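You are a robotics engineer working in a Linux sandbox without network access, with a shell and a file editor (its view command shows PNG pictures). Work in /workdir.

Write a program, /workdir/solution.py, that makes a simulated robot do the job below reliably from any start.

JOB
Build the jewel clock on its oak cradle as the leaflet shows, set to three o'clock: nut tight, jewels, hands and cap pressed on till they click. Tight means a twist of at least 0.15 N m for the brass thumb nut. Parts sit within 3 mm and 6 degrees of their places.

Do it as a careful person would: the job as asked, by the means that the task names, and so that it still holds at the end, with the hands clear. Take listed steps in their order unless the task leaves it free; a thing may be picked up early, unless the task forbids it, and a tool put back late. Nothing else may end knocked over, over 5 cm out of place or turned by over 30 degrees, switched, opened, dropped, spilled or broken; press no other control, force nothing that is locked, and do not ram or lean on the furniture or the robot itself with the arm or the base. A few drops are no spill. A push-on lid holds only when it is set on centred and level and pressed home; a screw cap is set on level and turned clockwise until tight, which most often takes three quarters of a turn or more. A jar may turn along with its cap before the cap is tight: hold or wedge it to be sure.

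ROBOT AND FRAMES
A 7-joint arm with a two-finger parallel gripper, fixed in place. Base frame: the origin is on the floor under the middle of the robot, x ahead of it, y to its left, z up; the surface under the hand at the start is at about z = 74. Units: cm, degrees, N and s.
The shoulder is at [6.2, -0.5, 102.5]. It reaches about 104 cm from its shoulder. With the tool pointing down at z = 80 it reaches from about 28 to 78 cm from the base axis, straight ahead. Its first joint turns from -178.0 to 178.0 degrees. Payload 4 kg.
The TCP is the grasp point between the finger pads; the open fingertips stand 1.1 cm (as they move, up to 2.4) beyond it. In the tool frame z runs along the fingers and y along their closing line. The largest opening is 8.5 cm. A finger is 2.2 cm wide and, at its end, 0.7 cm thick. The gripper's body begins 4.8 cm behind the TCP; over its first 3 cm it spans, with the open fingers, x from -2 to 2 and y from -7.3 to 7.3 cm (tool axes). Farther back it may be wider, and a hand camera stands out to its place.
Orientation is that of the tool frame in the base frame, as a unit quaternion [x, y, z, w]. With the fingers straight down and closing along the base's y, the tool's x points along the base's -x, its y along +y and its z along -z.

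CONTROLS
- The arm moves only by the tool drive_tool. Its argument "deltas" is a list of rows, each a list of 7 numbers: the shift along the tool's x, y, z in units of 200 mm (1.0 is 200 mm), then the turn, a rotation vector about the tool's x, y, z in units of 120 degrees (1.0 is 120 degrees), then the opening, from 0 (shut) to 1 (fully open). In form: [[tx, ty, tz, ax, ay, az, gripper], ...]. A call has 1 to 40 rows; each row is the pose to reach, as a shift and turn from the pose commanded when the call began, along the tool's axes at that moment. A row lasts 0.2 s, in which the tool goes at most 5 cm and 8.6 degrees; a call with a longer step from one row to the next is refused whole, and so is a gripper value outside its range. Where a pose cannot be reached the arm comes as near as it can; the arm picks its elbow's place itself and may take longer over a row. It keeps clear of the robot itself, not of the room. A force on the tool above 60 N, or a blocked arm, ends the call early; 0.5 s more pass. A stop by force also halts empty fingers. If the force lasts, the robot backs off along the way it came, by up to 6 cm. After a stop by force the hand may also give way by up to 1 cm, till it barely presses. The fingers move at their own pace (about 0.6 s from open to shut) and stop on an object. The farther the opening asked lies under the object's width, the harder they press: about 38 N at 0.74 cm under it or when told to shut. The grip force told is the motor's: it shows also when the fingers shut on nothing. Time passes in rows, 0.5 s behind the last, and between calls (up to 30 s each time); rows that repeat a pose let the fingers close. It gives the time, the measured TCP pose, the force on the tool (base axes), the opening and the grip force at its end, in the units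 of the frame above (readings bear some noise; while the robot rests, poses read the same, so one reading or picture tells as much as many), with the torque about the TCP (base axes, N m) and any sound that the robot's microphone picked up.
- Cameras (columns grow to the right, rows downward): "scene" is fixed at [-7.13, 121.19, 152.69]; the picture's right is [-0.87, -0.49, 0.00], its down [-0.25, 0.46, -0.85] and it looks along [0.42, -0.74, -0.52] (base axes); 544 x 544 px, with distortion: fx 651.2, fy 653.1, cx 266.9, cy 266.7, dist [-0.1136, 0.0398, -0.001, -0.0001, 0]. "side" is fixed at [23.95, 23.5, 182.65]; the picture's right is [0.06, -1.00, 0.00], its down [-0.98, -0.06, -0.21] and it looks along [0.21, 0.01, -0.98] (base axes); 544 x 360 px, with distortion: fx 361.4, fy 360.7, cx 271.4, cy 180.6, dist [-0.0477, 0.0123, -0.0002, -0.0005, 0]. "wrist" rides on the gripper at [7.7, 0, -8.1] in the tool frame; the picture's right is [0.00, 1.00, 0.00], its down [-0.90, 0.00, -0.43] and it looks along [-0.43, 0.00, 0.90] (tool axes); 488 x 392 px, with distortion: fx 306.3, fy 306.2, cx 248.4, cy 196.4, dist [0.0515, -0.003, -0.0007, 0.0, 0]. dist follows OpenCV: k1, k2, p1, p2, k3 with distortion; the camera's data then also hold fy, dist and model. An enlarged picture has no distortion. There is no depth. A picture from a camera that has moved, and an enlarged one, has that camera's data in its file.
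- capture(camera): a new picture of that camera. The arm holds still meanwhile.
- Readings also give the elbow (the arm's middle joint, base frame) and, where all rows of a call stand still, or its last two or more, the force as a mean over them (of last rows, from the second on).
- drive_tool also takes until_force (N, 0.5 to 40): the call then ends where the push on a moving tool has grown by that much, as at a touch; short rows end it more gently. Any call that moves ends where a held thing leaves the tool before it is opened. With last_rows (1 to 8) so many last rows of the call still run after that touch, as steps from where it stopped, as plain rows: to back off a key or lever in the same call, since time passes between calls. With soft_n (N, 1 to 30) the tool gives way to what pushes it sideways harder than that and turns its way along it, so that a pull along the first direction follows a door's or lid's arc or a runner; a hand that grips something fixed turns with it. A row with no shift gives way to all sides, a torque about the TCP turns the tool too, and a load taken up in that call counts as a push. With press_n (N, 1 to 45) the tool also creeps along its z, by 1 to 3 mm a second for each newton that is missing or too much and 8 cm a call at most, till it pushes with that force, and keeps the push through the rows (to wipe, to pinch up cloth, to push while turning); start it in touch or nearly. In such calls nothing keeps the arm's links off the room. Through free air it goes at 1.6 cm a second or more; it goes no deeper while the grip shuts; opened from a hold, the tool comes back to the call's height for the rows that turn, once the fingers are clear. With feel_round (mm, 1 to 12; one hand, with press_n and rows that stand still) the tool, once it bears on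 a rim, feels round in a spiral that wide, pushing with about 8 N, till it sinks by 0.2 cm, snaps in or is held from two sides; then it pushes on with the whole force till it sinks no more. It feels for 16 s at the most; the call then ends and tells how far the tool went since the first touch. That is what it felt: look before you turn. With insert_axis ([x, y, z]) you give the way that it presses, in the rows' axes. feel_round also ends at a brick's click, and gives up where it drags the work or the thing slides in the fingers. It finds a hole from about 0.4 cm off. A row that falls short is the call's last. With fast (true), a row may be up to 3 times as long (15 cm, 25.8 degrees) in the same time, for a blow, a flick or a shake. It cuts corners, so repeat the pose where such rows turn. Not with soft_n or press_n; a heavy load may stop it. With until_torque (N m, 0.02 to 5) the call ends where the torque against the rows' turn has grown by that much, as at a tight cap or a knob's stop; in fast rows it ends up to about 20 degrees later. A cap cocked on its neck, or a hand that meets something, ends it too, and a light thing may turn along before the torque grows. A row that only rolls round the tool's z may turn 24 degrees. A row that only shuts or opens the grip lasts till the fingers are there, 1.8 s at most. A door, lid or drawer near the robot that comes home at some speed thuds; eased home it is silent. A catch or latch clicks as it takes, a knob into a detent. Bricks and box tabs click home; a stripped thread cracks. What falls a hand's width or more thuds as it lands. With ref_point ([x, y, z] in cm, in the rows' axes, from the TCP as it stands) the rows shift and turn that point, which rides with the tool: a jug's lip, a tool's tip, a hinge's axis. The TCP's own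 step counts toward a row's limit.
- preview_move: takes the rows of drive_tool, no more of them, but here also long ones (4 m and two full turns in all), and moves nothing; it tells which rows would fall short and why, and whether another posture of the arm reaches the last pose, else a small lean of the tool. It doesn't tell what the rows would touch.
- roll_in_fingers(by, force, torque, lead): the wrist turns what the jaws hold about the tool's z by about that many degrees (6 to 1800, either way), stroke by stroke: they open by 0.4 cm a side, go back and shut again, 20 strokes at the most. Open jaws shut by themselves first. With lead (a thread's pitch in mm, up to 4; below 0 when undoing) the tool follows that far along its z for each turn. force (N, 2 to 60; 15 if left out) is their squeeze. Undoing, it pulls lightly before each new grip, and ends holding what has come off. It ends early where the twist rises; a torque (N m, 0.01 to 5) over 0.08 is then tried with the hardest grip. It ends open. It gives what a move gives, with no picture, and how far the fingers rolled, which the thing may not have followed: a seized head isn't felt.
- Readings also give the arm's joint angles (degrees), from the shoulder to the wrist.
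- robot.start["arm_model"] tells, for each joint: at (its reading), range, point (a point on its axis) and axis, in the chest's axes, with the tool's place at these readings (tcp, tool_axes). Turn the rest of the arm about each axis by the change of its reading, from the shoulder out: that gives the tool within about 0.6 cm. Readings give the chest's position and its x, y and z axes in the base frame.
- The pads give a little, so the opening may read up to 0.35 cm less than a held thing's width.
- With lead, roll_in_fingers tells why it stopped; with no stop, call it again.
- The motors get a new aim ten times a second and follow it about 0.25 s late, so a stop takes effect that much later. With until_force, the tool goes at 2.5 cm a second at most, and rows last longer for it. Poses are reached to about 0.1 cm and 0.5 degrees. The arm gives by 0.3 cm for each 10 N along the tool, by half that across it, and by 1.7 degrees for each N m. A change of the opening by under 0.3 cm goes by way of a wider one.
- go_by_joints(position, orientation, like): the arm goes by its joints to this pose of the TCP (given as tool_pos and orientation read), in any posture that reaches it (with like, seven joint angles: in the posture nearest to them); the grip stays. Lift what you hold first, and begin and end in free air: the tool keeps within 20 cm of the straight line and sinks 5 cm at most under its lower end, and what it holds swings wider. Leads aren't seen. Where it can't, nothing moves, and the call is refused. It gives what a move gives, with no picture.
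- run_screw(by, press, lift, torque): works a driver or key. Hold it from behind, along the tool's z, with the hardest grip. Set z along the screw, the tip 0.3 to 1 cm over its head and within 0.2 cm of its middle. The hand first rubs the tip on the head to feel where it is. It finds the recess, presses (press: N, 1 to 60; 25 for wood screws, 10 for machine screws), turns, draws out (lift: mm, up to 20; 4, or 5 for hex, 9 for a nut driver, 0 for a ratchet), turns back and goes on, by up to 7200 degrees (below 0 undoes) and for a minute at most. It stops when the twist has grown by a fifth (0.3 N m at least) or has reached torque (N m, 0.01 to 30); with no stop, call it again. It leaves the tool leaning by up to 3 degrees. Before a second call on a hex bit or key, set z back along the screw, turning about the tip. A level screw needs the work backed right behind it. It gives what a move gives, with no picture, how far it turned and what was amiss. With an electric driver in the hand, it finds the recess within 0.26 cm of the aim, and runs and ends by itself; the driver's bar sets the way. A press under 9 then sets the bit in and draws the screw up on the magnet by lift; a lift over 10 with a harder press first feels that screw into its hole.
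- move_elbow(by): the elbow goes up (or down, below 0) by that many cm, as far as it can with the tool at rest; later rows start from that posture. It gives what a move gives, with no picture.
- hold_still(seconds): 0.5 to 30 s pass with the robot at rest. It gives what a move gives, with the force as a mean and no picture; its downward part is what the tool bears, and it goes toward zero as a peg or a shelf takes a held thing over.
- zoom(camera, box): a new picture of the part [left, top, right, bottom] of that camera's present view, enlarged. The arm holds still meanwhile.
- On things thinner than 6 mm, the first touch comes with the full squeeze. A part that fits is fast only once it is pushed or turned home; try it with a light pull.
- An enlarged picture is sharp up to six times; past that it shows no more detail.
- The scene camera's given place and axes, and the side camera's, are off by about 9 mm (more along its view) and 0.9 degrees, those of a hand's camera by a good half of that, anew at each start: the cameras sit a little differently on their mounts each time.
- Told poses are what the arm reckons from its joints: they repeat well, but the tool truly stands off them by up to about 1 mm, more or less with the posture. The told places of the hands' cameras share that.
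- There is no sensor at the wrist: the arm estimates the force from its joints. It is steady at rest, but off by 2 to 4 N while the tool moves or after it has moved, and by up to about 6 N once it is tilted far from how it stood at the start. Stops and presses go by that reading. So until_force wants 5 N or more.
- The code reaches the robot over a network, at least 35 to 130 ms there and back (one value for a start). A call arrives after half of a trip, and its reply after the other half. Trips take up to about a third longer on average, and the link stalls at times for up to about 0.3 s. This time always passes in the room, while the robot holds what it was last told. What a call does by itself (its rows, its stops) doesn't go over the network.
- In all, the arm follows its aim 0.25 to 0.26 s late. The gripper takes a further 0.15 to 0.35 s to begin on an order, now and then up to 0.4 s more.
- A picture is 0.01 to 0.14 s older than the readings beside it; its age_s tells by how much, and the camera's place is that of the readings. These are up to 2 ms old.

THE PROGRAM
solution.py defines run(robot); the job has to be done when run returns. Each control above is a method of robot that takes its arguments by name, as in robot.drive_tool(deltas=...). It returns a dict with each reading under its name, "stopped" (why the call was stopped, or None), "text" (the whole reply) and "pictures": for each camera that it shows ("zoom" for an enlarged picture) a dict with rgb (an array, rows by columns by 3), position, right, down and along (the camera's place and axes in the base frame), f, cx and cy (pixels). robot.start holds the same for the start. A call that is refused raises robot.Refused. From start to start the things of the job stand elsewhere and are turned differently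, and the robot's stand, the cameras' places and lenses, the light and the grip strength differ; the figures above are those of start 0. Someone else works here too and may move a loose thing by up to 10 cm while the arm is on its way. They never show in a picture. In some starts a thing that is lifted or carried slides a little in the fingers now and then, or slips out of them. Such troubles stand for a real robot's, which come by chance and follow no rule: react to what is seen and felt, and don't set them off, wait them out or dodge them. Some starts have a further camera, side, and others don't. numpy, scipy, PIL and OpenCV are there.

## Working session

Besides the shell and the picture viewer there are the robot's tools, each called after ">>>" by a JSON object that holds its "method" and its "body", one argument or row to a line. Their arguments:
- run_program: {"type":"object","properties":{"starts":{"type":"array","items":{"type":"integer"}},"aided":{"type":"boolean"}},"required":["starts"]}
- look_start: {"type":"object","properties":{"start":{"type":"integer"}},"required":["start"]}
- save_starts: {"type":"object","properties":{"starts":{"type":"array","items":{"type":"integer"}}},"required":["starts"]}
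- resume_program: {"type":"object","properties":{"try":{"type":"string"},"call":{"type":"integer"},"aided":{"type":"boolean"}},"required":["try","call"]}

Start 0 reads:
clock: 0.0
tool_pos: [48.87, -7.32, 103.84]
orientation: [-0.002, 1.0, 0.0, 0.0]
force: [0.0, 0.0, 0.0]
wrist_torque: [0.0, 0.0, 0.0]
grip_width: 8.53
gripper_force: 0.0
joint angles: [18.1, 20.2, 39.9, 87.2, -13.1, 77.3, -156.9]
elbow: [20.4, 4.0, 141.8]
chest position: [-0.0, -0.0, 102.49]
chest axes: [[1.0, 0.0004, 0.0], [-0.0004, 1.0, 0.0], [0.0, 0.0, 1.0]]
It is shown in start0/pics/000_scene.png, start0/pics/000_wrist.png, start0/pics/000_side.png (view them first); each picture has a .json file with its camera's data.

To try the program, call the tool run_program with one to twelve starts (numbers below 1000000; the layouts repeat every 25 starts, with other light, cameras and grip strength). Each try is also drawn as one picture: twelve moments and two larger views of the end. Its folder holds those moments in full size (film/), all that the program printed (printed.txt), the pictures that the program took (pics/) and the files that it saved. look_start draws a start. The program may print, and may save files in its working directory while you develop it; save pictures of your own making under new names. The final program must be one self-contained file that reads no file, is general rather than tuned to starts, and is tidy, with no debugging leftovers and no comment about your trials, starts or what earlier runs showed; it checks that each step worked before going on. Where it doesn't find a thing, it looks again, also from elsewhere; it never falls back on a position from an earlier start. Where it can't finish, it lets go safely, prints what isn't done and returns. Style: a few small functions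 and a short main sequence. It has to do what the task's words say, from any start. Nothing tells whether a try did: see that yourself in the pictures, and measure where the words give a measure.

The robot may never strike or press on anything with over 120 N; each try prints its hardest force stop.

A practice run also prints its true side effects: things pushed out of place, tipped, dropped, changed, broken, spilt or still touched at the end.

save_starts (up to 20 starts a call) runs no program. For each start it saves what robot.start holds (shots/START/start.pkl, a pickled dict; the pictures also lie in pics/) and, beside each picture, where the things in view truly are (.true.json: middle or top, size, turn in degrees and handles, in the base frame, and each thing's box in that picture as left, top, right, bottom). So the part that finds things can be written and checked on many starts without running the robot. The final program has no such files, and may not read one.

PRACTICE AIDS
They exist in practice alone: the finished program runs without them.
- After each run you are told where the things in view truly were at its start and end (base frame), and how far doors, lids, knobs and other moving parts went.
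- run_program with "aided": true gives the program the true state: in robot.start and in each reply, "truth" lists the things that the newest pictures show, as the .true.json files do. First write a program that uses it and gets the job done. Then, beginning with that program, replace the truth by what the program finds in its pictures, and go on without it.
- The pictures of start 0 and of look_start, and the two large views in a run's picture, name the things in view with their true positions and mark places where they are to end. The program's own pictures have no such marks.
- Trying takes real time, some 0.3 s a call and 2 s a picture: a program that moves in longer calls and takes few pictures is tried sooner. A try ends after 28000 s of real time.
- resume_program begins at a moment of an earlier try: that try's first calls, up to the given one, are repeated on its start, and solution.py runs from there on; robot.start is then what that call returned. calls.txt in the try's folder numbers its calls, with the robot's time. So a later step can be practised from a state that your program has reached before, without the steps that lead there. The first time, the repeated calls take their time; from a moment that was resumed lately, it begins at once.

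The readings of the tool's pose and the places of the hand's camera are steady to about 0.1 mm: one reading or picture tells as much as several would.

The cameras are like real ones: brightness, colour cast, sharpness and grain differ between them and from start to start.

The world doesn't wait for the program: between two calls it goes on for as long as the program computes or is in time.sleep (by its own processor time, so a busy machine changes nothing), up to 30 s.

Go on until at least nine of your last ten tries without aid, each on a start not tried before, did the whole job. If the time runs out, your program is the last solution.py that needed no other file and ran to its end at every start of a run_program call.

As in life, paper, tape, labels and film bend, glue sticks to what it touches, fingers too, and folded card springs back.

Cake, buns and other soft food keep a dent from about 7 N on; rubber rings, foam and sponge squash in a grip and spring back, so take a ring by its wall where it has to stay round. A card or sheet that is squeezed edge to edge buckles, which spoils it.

```bash
cd /workdir; ls -laR . | head -50; cat start0/pics/*.json; nproc; free -g; python3 -V
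```

```text
.:
total 16
drwxr-xr-x  4 agent agent 4096 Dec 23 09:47 .
drwxr-xr-x 22 root  root  4096 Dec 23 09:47 ..
drwxr-xr-x  2 agent agent 4096 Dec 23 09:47 pics
drwxr-xr-x  3 agent agent 4096 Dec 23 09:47 start0

./pics:
total 8
drwxr-xr-x 2 agent agent 4096 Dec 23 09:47 .
drwxr-xr-x 4 agent agent 4096 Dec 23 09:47 ..

./start0:
total 12
drwxr-xr-x 3 agent agent 4096 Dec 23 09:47 .
drwxr-xr-x 4 agent agent 4096 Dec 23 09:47 ..
drwxr-xr-x 2 agent agent 4096 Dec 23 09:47 pics

./start0/pics:
total 960
drwxr-xr-x 2 agent agent   4096 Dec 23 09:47 .
drwxr-xr-x 3 agent agent   4096 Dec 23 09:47 ..
-rw-r--r-- 1 agent agent    274 Jan  1  1970 000_scene.json
-rw-r--r-- 1 agent agent 399554 Jan  1  1970 000_scene.png
-rw-r--r-- 1 agent agent    274 Jan  1  1970 000_side.json
-rw-r--r-- 1 agent agent 316994 Jan  1  1970 000_side.png
-rw-r--r-- 1 agent agent    269 Jan  1  1970 000_wrist.json
-rw-r--r-- 1 agent agent 239475 Jan  1  1970 000_wrist.png
{"position": [-7.13, 121.19, 152.69], "right": [-0.873, -0.4877, 0.0], "down": [-0.2548, 0.456, -0.8527], "along": [0.4159, -0.7444, -0.5223], "f": 651.2, "cx": 266.9, "cy": 266.7, "fy": 653.1, "dist": [-0.1136, 0.0398, -0.001, -0.0001, 0], "model": "radial", "age_s": 0.07}{"position": [23.95, 23.5, 182.65], "right": [0.0638, -0.998, 0.0], "down": [-0.9766, -0.0624, -0.2057], "along": [0.2053, 0.0131, -0.9786], "f": 361.4, "cx": 271.4, "cy": 180.6, "fy": 360.7, "dist": [-0.0477, 0.0123, -0.0002, -0.0005, 0], "model": "radial", "age_s": 0.106}{"position": [41.18, -7.29, 112.03], "right": [-0.0033, 1.0, -0.0006], "down": [0.9027, 0.0032, 0.4304], "along": [0.4304, 0.0008, -0.9027], "f": 306.3, "cx": 248.4, "cy": 196.4, "fy": 306.2, "dist": [0.0515, -0.003, -0.0007, 0.0, 0], "model": "radial", "age_s": 0.019}2
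               total        used        free      shared  buff/cache   available
Mem:               3           0           3           0           0           3
Swap:              0           0           0
Python 3.13.15
```

View /workdir/start0/pics/000_scene.png

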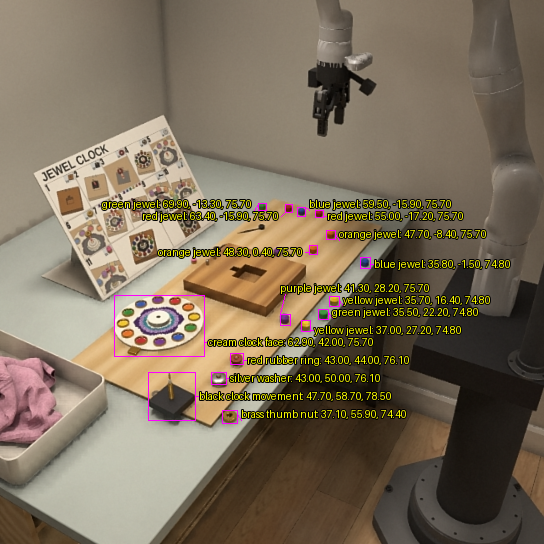

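View /workdir/start0/pics/000_wrist.png

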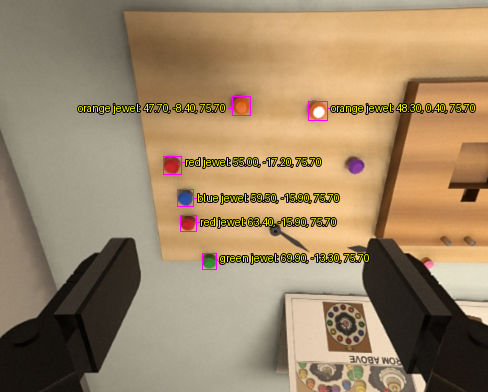

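View /workdir/start0/pics/000_side.png

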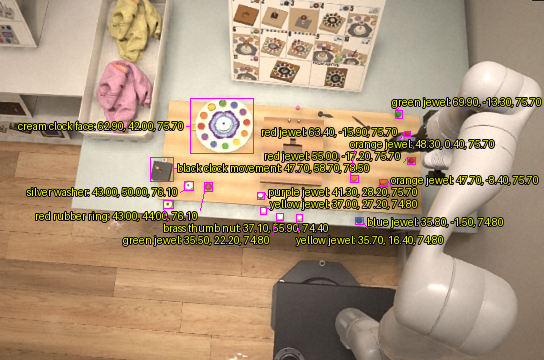

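>>> {"method": "save_starts", "body": {
  "starts": [0,1,2,3,4,5,6,7,8,9,10,11,12]
}}

```text
shots/0: start.pkl, pics/000_scene.true.json, pics/000_wrist.true.json, pics/000_side.true.json
shots/1: start.pkl, pics/000_scene.true.json, pics/000_wrist.true.json, pics/000_side.true.json
shots/2: start.pkl, pics/000_scene.true.json, pics/000_wrist.true.json, pics/000_side.true.json
shots/3: start.pkl, pics/000_scene.true.json, pics/000_wrist.true.json, pics/000_side.true.json
shots/4: start.pkl, pics/000_scene.true.json, pics/000_wrist.true.json, pics/000_side.true.json
shots/5: start.pkl, pics/000_scene.true.json, pics/000_wrist.true.json, pics/000_side.true.json
shots/6: start.pkl, pics/000_scene.true.json, pics/000_wrist.true.json, pics/000_side.true.json
shots/7: start.pkl, pics/000_scene.true.json, pics/000_wrist.true.json, pics/000_side.true.json
shots/8: start.pkl, pics/000_scene.true.json, pics/000_wrist.true.json, pics/000_side.true.json
shots/9: start.pkl, pics/000_scene.true.json, pics/000_wrist.true.json, pics/000_side.true.json
shots/10: start.pkl, pics/000_scene.true.json, pics/000_wrist.true.json, pics/000_side.true.json
shots/11: start.pkl, pics/000_scene.true.json, pics/000_wrist.true.json, pics/000_side.true.json
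shots/12: start.pkl, pics/000_scene.true.json, pics/000_wrist.true.json, pics/000_side.true.json
```

>>> {"method": "look_start", "body": {
  "start": 1
}}

```text
clock: 0.0
tool_pos: [19.3, 41.75, 107.6]
orientation: [0.0, 1.0, 0.001, 0.0]
force: [0.0, 0.0, 0.0]
wrist_torque: [0.0, 0.0, 0.0]
grip_width: 8.52
gripper_force: 0.1
joint angles: [72.7, 17.4, 0.8, 80.1, -0.3, 82.5, 108.1]
elbow: [10.31, 11.89, 142.6]
chest position: [0.02, 0.02, 102.49]
chest axes: [[1.0, 0.0, 0.0], [0.0, 1.0, 0.0], [0.0, 0.0, 1.0]]
pictures: runs/002_start1/pics/000_scene.png, runs/002_start1/pics/000_wrist.png, runs/002_start1/pics/000_side.png
```

```bash
cd /workdir; ls -R shots/0 shots/1; for f in shots/0/pics/*.true.json; do echo $f; python3 -c "
import json,sys
d=json.load(open('$f'))
for t in (d if isinstance(d,list) else [d]): print(t)
"; done; python3 -c "
import pickle
d=pickle.load(open('shots/0/start.pkl','rb'))
for k,v in d.items():
    if k!='pictures': print(k,v)
    else:
        for c,p in v.items(): print(c,{a:(b if a!='rgb' else b.shape) for a,b in p.items()})
"; pip list 2>/dev/null
```

```text
shots/0:
pics
start.pkl

shots/0/pics:
000_scene.json
000_scene.png
000_scene.true.json
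000_side.json
000_side.png
000_side.true.json
000_wrist.json
000_wrist.png
000_wrist.true.json

shots/1:
pics
start.pkl

shots/1/pics:
000_scene.json
000_scene.png
000_scene.true.json
000_side.json
000_side.png
000_side.true.json
000_wrist.json
000_wrist.png
000_wrist.true.json
shots/0/pics/000_scene.true.json
{'time_s': 0.0, 'things': [{'name': 'black clock movement', 'centre': [47.7, 58.7, 78.5], 'size': [5.6, 7.2, 7.2], 'yaw': -95.0, 'tilt': 0, 'foot_top_z': [74.9, 82.1], 'box': [148, 372, 195, 420]}, {'name': 'red rubber ring', 'centre': [43.0, 44.0, 76.1], 'size': [2.4, 2.4, 0.4], 'yaw': -90.0, 'tilt': 0, 'foot_top_z': [75.9, 76.3], 'box': [230, 353, 243, 364]}, {'name': 'cream clock face', 'centre': [62.9, 42.0, 75.7], 'size': [18.0, 19.8, 1.6], 'yaw': 9.0, 'tilt': 0, 'foot_top_z': [74.9, 76.5], 'box': [114, 295, 204, 356]}, {'name': 'silver washer', 'centre': [43.0, 50.0, 76.1], 'size': [2.8, 2.8, 0.4], 'yaw': -90.0, 'tilt': 0, 'foot_top_z': [75.9, 76.3], 'box': [211, 372, 226, 384]}, {'name': 'brass thumb nut', 'centre': [37.1, 55.9, 74.4], 'size': [2.4, 2.4, 0.8], 'yaw': -55.0, 'tilt': 0, 'foot_top_z': [74.0, 74.8], 'box': [222, 410, 237, 423]}, {'name': 'red jewel', 'centre': [63.4, -15.9, 75.7], 'size': [2.0, 2.0, 1.7], 'yaw': -130.0, 'tilt': 0, 'foot_top_z': [74.9, 76.6], 'box': [285, 204, 292, 212]}, {'name': 'orange jewel', 'centre': [47.7, -8.4, 75.7], 'size': [2.0, 2.0, 1.7], 'yaw': -103.0, 'tilt': 0, 'foot_top_z': [74.9, 76.6], 'box': [326, 230, 335, 239]}, {'name': 'yellow jewel', 'centre': [37.0, 27.2, 74.8], 'size': [2.0, 2.0, 1.7], 'yaw': -175.0, 'tilt': 0, 'foot_top_z': [74.0, 75.7], 'box': [301, 320, 310, 331]}, {'name': 'green jewel', 'centre': [69.9, -13.3, 75.7], 'size': [2.0, 2.0, 1.7], 'yaw': -29.0, 'tilt': 0, 'foot_top_z': [74.9, 76.6], 'box':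 [258, 203, 266, 210]}, {'name': 'blue jewel', 'centre': [59.5, -15.9, 75.7], 'size': [2.0, 2.0, 1.7], 'yaw': 106.0, 'tilt': 0, 'foot_top_z': [74.9, 76.6], 'box': [297, 207, 305, 216]}, {'name': 'purple jewel', 'centre': [41.3, 28.2, 75.7], 'size': [2.0, 2.0, 1.7], 'yaw': -153.0, 'tilt': 0, 'foot_top_z': [74.9, 76.6], 'box': [280, 314, 290, 325]}, {'name': 'red jewel', 'centre': [55.0, -17.2, 75.7], 'size': [2.0, 2.0, 1.7], 'yaw': 173.0, 'tilt': 0, 'foot_top_z': [74.9, 76.6], 'box': [315, 210, 323, 217]}, {'name': 'orange jewel', 'centre': [48.3, 0.4, 75.7], 'size': [2.0, 2.0, 1.7], 'yaw': -13.0, 'tilt': 0, 'foot_top_z': [74.9, 76.6], 'box': [309, 245, 317, 254]}, {'name': 'yellow jewel', 'centre': [35.7, 16.4, 74.8], 'size': [2.0, 2.0, 1.7], 'yaw': 34.0, 'tilt': 0, 'foot_top_z': [74.0, 75.7], 'box': [329, 296, 339, 306]}, {'name': 'green jewel', 'centre': [35.5, 22.2, 74.8], 'size': [2.0, 2.0, 1.7], 'yaw': -125.0, 'tilt': 180, 'foot_top_z': [74.0, 75.7], 'box': [318, 309, 328, 319]}, {'name': 'blue jewel', 'centre': [35.8, -1.5, 74.8], 'size': [2.0, 2.0, 1.7], 'yaw': 3.0, 'tilt': 0, 'foot_top_z': [74.0, 75.7], 'box': [360, 257, 370, 268]}]}
shots/0/pics/000_side.true.json
{'time_s': 0.0, 'things': [{'name': 'black clock movement', 'centre': [47.7, 58.7, 78.5], 'size': [5.6, 7.2, 7.2], 'yaw': -95.0, 'tilt': 0, 'foot_top_z': [74.9, 82.1], 'box': [150, 157, 173, 181]}, {'name': 'red rubber ring', 'centre': [43.0, 44.0, 76.1], 'size': [2.4, 2.4, 0.4], 'yaw': -90.0, 'tilt': 0, 'foot_top_z': [75.9, 76.3], 'box': [204, 182, 212, 191]}, {'name': 'cream clock face', 'centre': [62.9, 42.0, 75.7], 'size': [18.0, 19.8, 1.6], 'yaw': 9.0, 'tilt': 0, 'foot_top_z': [74.9, 76.5], 'box': [190, 98, 253, 153]}, {'name': 'silver washer', 'centre': [43.0, 50.0, 76.1], 'size': [2.8, 2.8, 0.4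], 'yaw': -90.0, 'tilt': 0, 'foot_top_z': [75.9, 76.3], 'box': [184, 181, 193, 190]}, {'name': 'brass thumb nut', 'centre': [37.1, 55.9, 74.4], 'size': [2.4, 2.4, 0.8], 'yaw': -55.0, 'tilt': 0, 'foot_top_z': [74.0, 74.8], 'box': [163, 200, 173, 208]}, {'name': 'red jewel', 'centre': [63.4, -15.9, 75.7], 'size': [2.0, 2.0, 1.7], 'yaw': -130.0, 'tilt': 0, 'foot_top_z': [74.9, 76.6], 'box': [404, 131, 410, 136]}, {'name': 'orange jewel', 'centre': [47.7, -8.4, 75.7], 'size': [2.0, 2.0, 1.7], 'yaw': -103.0, 'tilt': 0, 'foot_top_z': [74.9, 76.6], 'box': [379, 179, 387, 186]}, {'name': 'yellow jewel', 'centre': [37.0, 27.2, 74.8], 'size': [2.0, 2.0, 1.7], 'yaw': -175.0, 'tilt': 0, 'foot_top_z': [74.0, 75.7], 'box': [260, 207, 266, 214]}, {'name': 'green jewel', 'centre': [69.9, -13.3, 75.7], 'size': [2.0, 2.0, 1.7], 'yaw': -29.0, 'tilt': 0, 'foot_top_z': [74.9, 76.6], 'box': [395, 110, 402, 118]}, {'name': 'blue jewel', 'centre': [59.5, -15.9, 75.7], 'size': [2.0, 2.0, 1.7], 'yaw': 106.0, 'tilt': 0, 'foot_top_z': [74.9, 76.6]}, {'name': 'purple jewel', 'centre': [41.3, 28.2, 75.7], 'size': [2.0, 2.0, 1.7], 'yaw': -153.0, 'tilt': 0, 'foot_top_z': [74.9, 76.6], 'box': [257, 192, 264, 199]}, {'name': 'red jewel', 'centre': [55.0, -17.2, 75.7], 'size': [2.0, 2.0, 1.7], 'yaw': 173.0, 'tilt': 0, 'foot_top_z': [74.9, 76.6], 'box': [407, 157, 415, 164]}, {'name': 'orange jewel', 'centre': [48.3, 0.4, 75.7], 'size': [2.0, 2.0, 1.7], 'yaw': -13.0, 'tilt': 0, 'foot_top_z': [74.9, 76.6], 'box': [350, 175, 358, 182]}, {'name': 'yellow jewel', 'centre': [35.7, 16.4, 74.8], 'size': [2.0, 2.0, 1.7], 'yaw': 34.0, 'tilt': 0, 'foot_top_z': [74.0, 75.7], 'box': [296, 214, 302, 221]}, {'name': 'green jewel', 'centre': [35.5, 22.2, 74.8], 'size': [2.0, 2.0, 1.7], 'yaw': -125.0, 'tilt': 180, 'foot_top_z':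 [74.0, 75.7], 'box': [276, 213, 283, 220]}, {'name': 'blue jewel', 'centre': [35.8, -1.5, 74.8], 'size': [2.0, 2.0, 1.7], 'yaw': 3.0, 'tilt': 0, 'foot_top_z': [74.0, 75.7], 'box': [355, 217, 363, 224]}]}
shots/0/pics/000_wrist.true.json
{'time_s': 0.0, 'things': [{'name': 'black clock movement', 'centre': [47.7, 58.7, 78.5], 'size': [5.6, 7.2, 7.2], 'yaw': -95.0, 'tilt': 0, 'foot_top_z': [74.9, 82.1]}, {'name': 'red rubber ring', 'centre': [43.0, 44.0, 76.1], 'size': [2.4, 2.4, 0.4], 'yaw': -90.0, 'tilt': 0, 'foot_top_z': [75.9, 76.3]}, {'name': 'cream clock face', 'centre': [62.9, 42.0, 75.7], 'size': [18.0, 19.8, 1.6], 'yaw': 9.0, 'tilt': 0, 'foot_top_z': [74.9, 76.5]}, {'name': 'silver washer', 'centre': [43.0, 50.0, 76.1], 'size': [2.8, 2.8, 0.4], 'yaw': -90.0, 'tilt': 0, 'foot_top_z': [75.9, 76.3]}, {'name': 'brass thumb nut', 'centre': [37.1, 55.9, 74.4], 'size': [2.4, 2.4, 0.8], 'yaw': -55.0, 'tilt': 0, 'foot_top_z': [74.0, 74.8]}, {'name': 'red jewel', 'centre': [63.4, -15.9, 75.7], 'size': [2.0, 2.0, 1.7], 'yaw': -130.0, 'tilt': 0, 'foot_top_z': [74.9, 76.6], 'box': [180, 215, 196, 231]}, {'name': 'orange jewel', 'centre': [47.7, -8.4, 75.7], 'size': [2.0, 2.0, 1.7], 'yaw': -103.0, 'tilt': 0, 'foot_top_z': [74.9, 76.6], 'box': [232, 96, 250, 115]}, {'name': 'yellow jewel', 'centre': [37.0, 27.2, 74.8], 'size': [2.0, 2.0, 1.7], 'yaw': -175.0, 'tilt': 0, 'foot_top_z': [74.0, 75.7]}, {'name': 'green jewel', 'centre': [69.9, -13.3, 75.7], 'size': [2.0, 2.0, 1.7], 'yaw': -29.0, 'tilt': 0, 'foot_top_z': [74.9, 76.6], 'box': [202, 253, 216, 269]}, {'name': 'blue jewel', 'centre': [59.5, -15.9, 75.7], 'size': [2.0, 2.0, 1.7], 'yaw': 106.0, 'tilt': 0, 'foot_top_z': [74.9, 76.6], 'box': [177, 189, 193, 206]}, {'name': 'purple jewel', 'centre': [41.3, 28.2, 75.7], 'size':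 [2.0, 2.0, 1.7], 'yaw': -153.0, 'tilt': 0, 'foot_top_z': [74.9, 76.6]}, {'name': 'red jewel', 'centre': [55.0, -17.2, 75.7], 'size': [2.0, 2.0, 1.7], 'yaw': 173.0, 'tilt': 0, 'foot_top_z': [74.9, 76.6], 'box': [163, 156, 181, 174]}, {'name': 'orange jewel', 'centre': [48.3, 0.4, 75.7], 'size': [2.0, 2.0, 1.7], 'yaw': -13.0, 'tilt': 0, 'foot_top_z': [74.9, 76.6], 'box': [308, 101, 327, 120]}, {'name': 'yellow jewel', 'centre': [35.7, 16.4, 74.8], 'size': [2.0, 2.0, 1.7], 'yaw': 34.0, 'tilt': 0, 'foot_top_z': [74.0, 75.7]}, {'name': 'green jewel', 'centre': [35.5, 22.2, 74.8], 'size': [2.0, 2.0, 1.7], 'yaw': -125.0, 'tilt': 180, 'foot_top_z': [74.0, 75.7]}, {'name': 'blue jewel', 'centre': [35.8, -1.5, 74.8], 'size': [2.0, 2.0, 1.7], 'yaw': 3.0, 'tilt': 0, 'foot_top_z': [74.0, 75.7]}]}
stopped None
text clock: 0.0
tool_pos: [48.87, -7.32, 103.84]
orientation: [-0.002, 1.0, 0.0, 0.0]
force: [0.0, 0.0, 0.0]
wrist_torque: [0.0, 0.0, 0.0]
grip_width: 8.53
gripper_force: 0.0
joint angles: [18.1, 20.2, 39.9, 87.2, -13.1, 77.3, -156.9]
elbow: [20.4, 4.0, 141.8]
chest position: [-0.0, -0.0, 102.49]
chest axes: [[1.0, 0.0004, 0.0], [-0.0004, 1.0, 0.0], [0.0, 0.0, 1.0]]
clock 0.0
tool_pos [48.87, -7.32, 103.84]
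orientation [-0.002, 1.0, 0.0, 0.0]
force [0.0, 0.0, 0.0]
wrist_torque [0.0, 0.0, 0.0]
grip_width 8.53
gripper_force 0.0
joint angles [18.1, 20.2, 39.9, 87.2, -13.1, 77.3, -156.9]
elbow [20.4, 4.0, 141.8]
chest position [-0.0, -0.0, 102.49]
chest axes [[1.0, 0.0004, 0.0], [-0.0004, 1.0, 0.0], [0.0, 0.0, 1.0]]
scene {'position': array([ -7.13, 121.19, 152.69]), 'right': array([-0.873 , -0.4877,  0.    ]), 'down': array([-0.2548,  0.456 , -0.8527]), 'along': array([ 0.4159, -0.7444, -0.5223]), 'f': 651.2, 'cx': 266.9, 'cy': 266.7, 'fy': 653.1, 'dist': array([-1.136e-01,  3.980e-02, -1.000e-03, -1.000e-04,  0.000e+00]), 'model': 'radial', 'age_s': 0.07, 'rgb': (544, 544, 3)}
wrist {'position': array([ 41.18,  -7.29, 112.03]), 'right': array([-3.3e-03,  1.0e+00, -6.0e-04]), 'down': array([0.9027, 0.0032, 0.4304]), 'along': array([ 4.304e-01,  8.000e-04, -9.027e-01]), 'f': 306.3, 'cx': 248.4, 'cy': 196.4, 'fy': 306.2, 'dist': array([ 0.0515, -0.003 , -0.0007,  0.    ,  0.    ]), 'model': 'radial', 'age_s': 0.019, 'rgb': (392, 488, 3)}
side {'position': array([ 23.95,  23.5 , 182.65]), 'right': array([ 0.0638, -0.998 ,  0.    ]), 'down': array([-0.9766, -0.0624, -0.2057]), 'along': array([ 0.2053,  0.0131, -0.9786]), 'f': 361.4, 'cx': 271.4, 'cy': 180.6, 'fy': 360.7, 'dist': array([-0.0477,  0.0123, -0.0002, -0.0005,  0.    ]), 'model': 'radial', 'age_s': 0.106, 'rgb': (360, 544, 3)}
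arm_model {'at': [18.11, 20.17, 39.85, 87.24, -13.07, 77.29, -156.95], 'range': [[-175.0, 175.0], [-126.0, 126.0], [-175.0, 175.0], [2.0, 145.0], [-175.0, 175.0], [-117.0, 117.0], [-175.0, 175.0]], 'point': [[6.0, 0.0, -12.84], [6.17, -0.51, 0.0], [13.26, 1.14, 19.75], [20.37, 3.98, 39.35], [39.32, -3.35, 34.64], [48.84, -7.35, 32.32], [48.86, -7.34, 15.57]], 'axis': [[0.0, 0.0, 1.0], [-0.3108, 0.9505, 0.0], [-0.3278, -0.1072, -0.9387], [0.3331, 0.9166, -0.221], [-0.8988, 0.3795, 0.2193], [0.3889, 0.9213, -0.0003], [-0.0005, 0.0006, 1.0]], 'slides': [False, False, False, False, False, False, False], 'tcp': [48.87, -7.35, 1.37], 'tool_axes': [[-1.0, -0.003, -0.0005], [-0.003, 1.0, -0.0006], [0.0005, -0.0006, -1.0]]}
```

View /workdir/runs/002_start1/pics/000_scene.png

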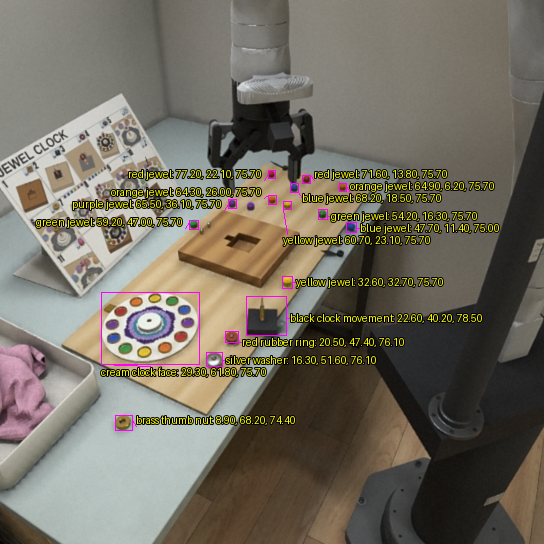

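```bash
cd /workdir; mkdir -p v; cat > mont.py <<'E'
import sys, numpy as np, cv2
def mont(files, out, cols=3, w=None):
    ims=[cv2.imread(f) for f in files]
    if w: ims=[cv2.resize(i,(w,int(i.shape[0]*w/i.shape[1])),interpolation=cv2.INTER_AREA if w<i.shape[1] else cv2.INTER_CUBIC) for i in ims]
    H=max(i.shape[0] for i in ims); W=max(i.shape[1] for i in ims)
    rows=(len(ims)+cols-1)//cols
    M=np.zeros((rows*H,cols*W,3),np.uint8)
    for k,i in enumerate(ims):
        r,c=divmod(k,cols); M[r*H:r*H+i.shape[0],c*W:c*W+i.shape[1]]=i
        cv2.putText(M,str(k),(c*W+4,r*H+16),0,0.6,(0,255,255),2)
    cv2.imwrite(out,M)
if __name__=='__main__':
    mont(sys.argv[4:],sys.argv[1],int(sys.argv[2]),int(sys.argv[3]) or None)
E
python3 mont.py v/a.png 3 0 shots/{0,1,2,3,4,5,6,7,8}/pics/000_scene.png; python3 mont.py v/b.png 3 0 shots/{0,1,2,3,4,5,6,7,8,9,10,11}/pics/000_side.png;  python3 mont.py v/c.png 4 0 shots/{0,1,2,3,4,5,6,7,8,9,10,11}/pics/000_wrist.png; python3 -c "import cv2,scipy,numpy;print(cv2.__version__,scipy.__version__,numpy.__version__)"; python3 -c "import matplotlib, sklearn"; python3 -c "import torch"; which gcc
```

```text
4.12.0 1.16.1 2.3.5Traceback (most recent call last):
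  File "<string>", line 1, in <module>
    import matplotlib, sklearn
ModuleNotFoundError: No module named 'matplotlib'
Traceback (most recent call last):
  File "<string>", line 1, in <module>
    import torch
ModuleNotFoundError: No module named 'torch'
which: no gcc in (/usr/local/sbin:/usr/local/bin:/usr/sbin:/usr/bin:/sbin:/bin)
```

View /workdir/v/a.png

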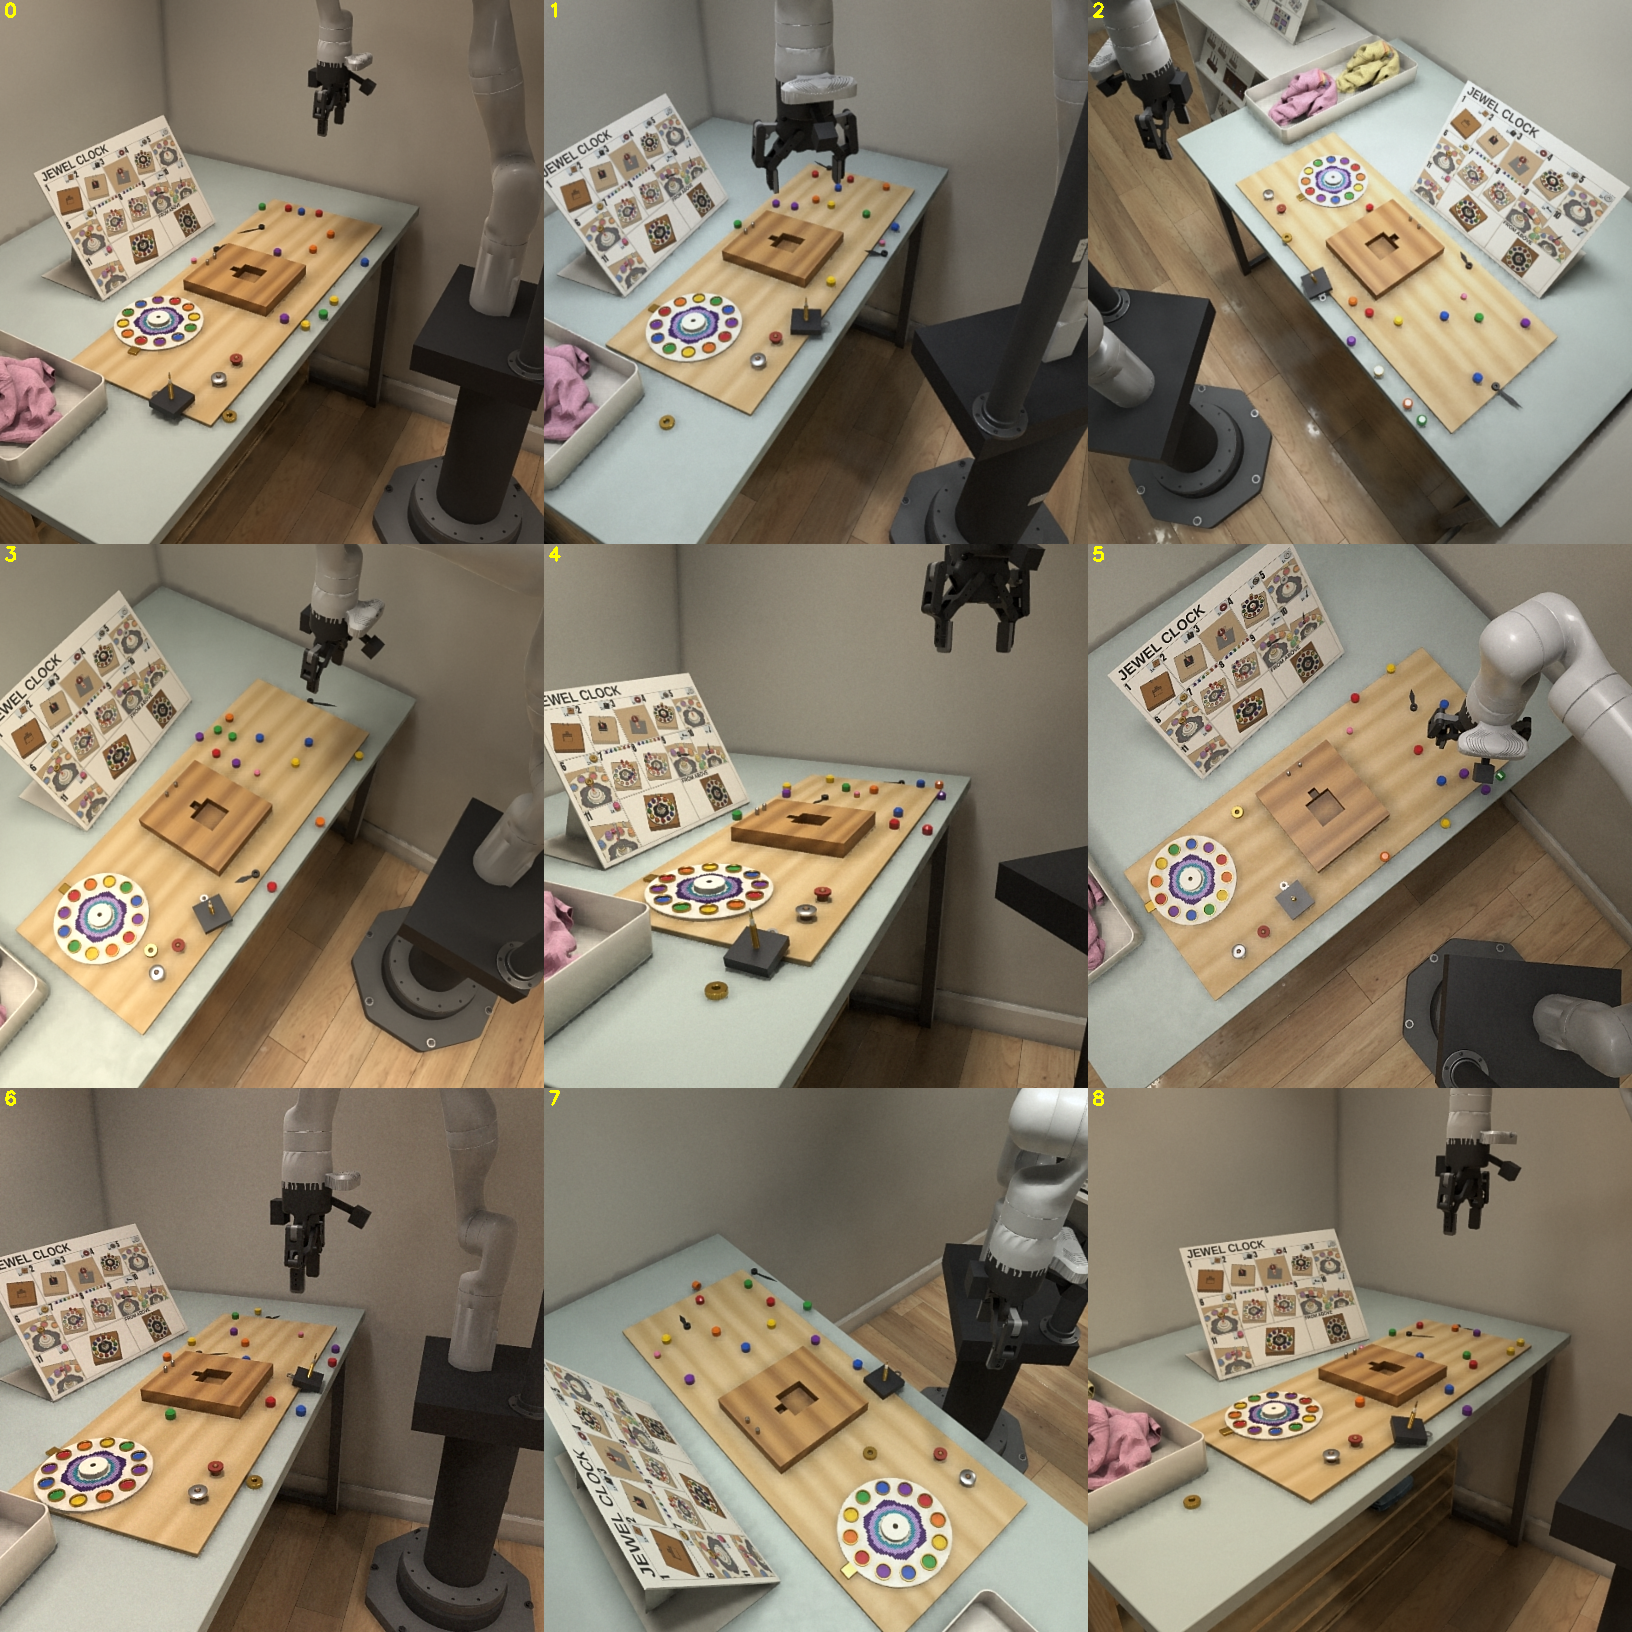

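View /workdir/v/b.png

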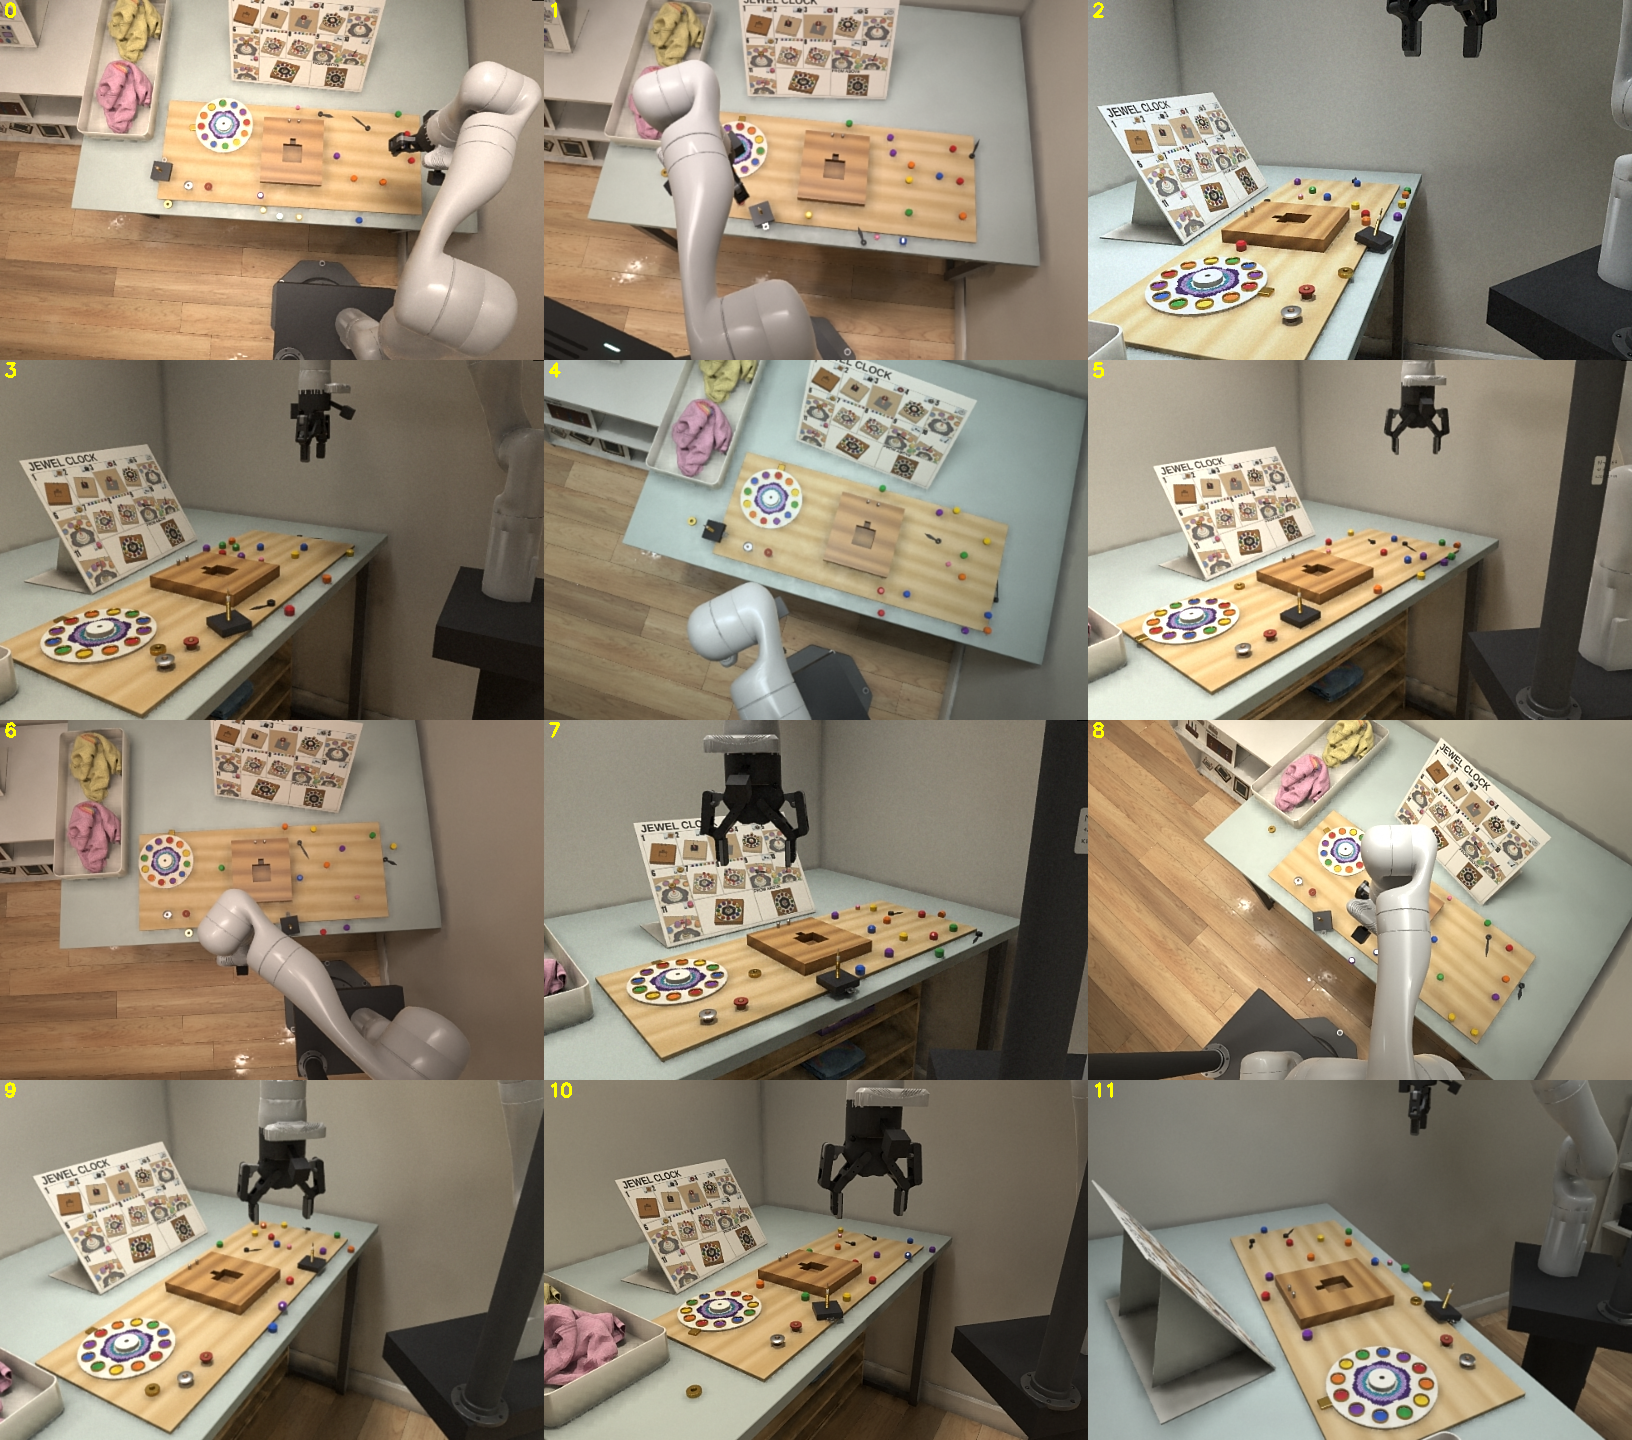

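View /workdir/v/c.png

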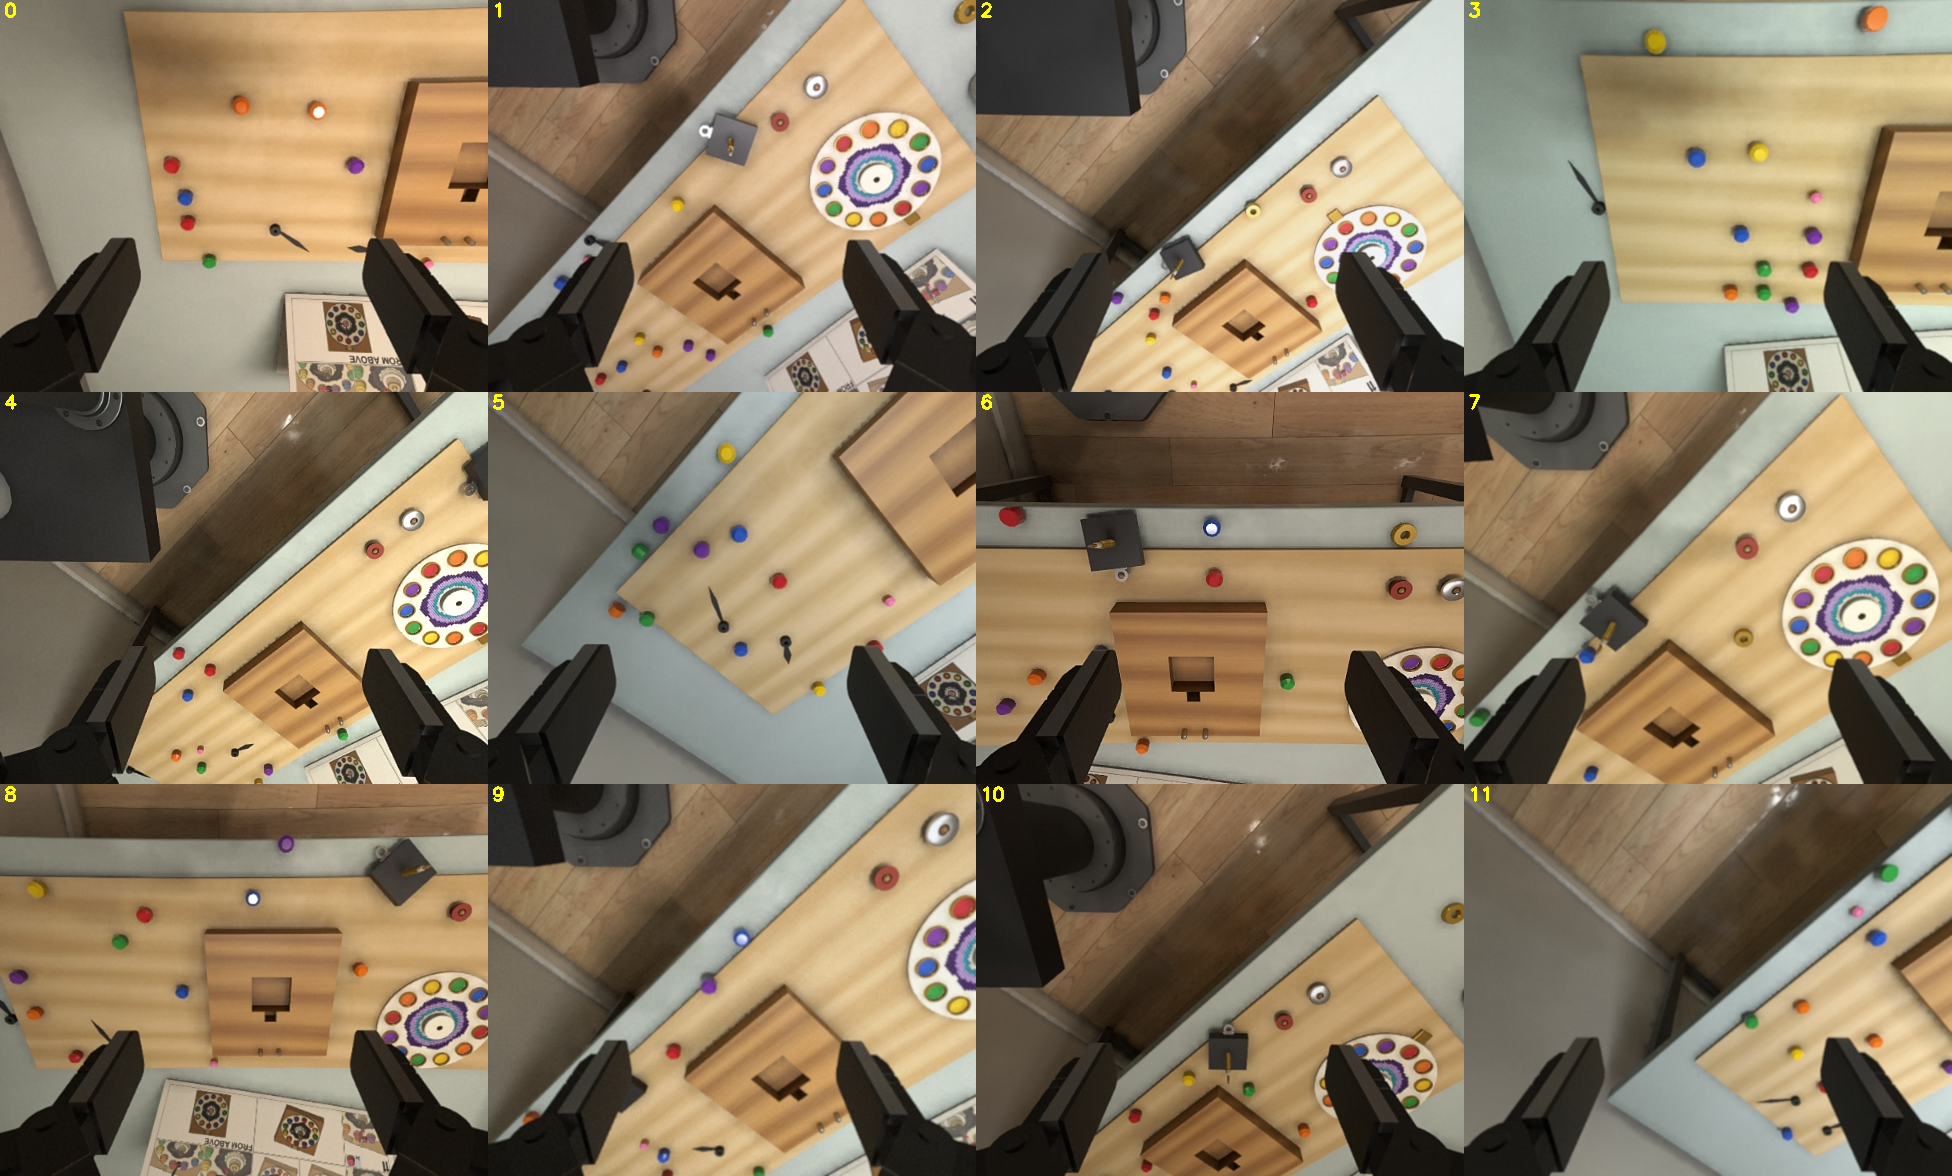

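```bash
cd /workdir; cat > base.py <<'E'
import numpy as np, cv2, pickle
from scipy.spatial.transform import Rotation as Rot

def down(yaw, pitch=0.0):
    """tool pointing down; yaw = heading of the camera's view; pitch leans the fingers forward"""
    return Rot.from_euler('z', yaw, degrees=True) * Rot.from_euler('y', -pitch, degrees=True) * Rot.from_quat([0,1,0,0])

class Arm:
    def __init__(s, robot):
        s.r = robot; s.last = robot.start
        s.p = np.array(s.last['tool_pos'], float); s.R = Rot.from_quat(s.last['orientation']); s.g = 1.0
    def go(s, p=None, R=None, g=None, v=4.5, w=8.0, hold=0, **kw):
        p = s.p if p is None else np.array(p, float); R = s.R if R is None else R; g = s.g if g is None else g
        while True:
            d = s.R.inv().apply(p - s.p); rv = (s.R.inv()*R).as_rotvec(degrees=True)
            n = max(1, int(np.ceil(max(np.linalg.norm(d)/v, np.linalg.norm(rv)/w))))
            m = min(n, 40-hold)
            rows = [[*(d*k/n/20), *(rv*k/n/120), g] for k in range(1, m+1)]
            if m == n: rows += [rows[-1]]*hold
            o = s.r.drive_tool(deltas=[[float(x) for x in r] for r in rows], **kw); s.last = o; s.g = g
            if o['stopped']:
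                print('stopped', o['stopped'])
                s.p = np.array(o['tool_pos']); s.R = Rot.from_quat(o['orientation']); return o
            s.p = s.p + s.R.apply(d*m/n); s.R = s.R*Rot.from_rotvec(rv*m/n, degrees=True)
            if m == n: return o
E
cat > x1.py <<'E'
def run(robot):
    a = Arm(robot)
    print(robot.start.get('truth'))
    o=a.go([55,20,108], down(0,20))
    print(o['text']); print(o.keys())
    o=robot.capture(camera='wrist'); print(o['text'])
    o=a.go([60,20,103], down(0,25))
    o=robot.capture(camera='wrist')
    for b in [(0,0,244,196),(244,0,488,196),(122,98,366,294),(0,196,244,392),(244,196,488,392)]:
        o=robot.zoom(camera='wrist', box=list(b))
    print(o['text'], {k:(v if k!='rgb' else v.shape) for k,v in o['pictures']['zoom'].items()})
    print(o.get('truth'))
E
cat base.py x1.py > solution.py
```

```text
(no output)
```

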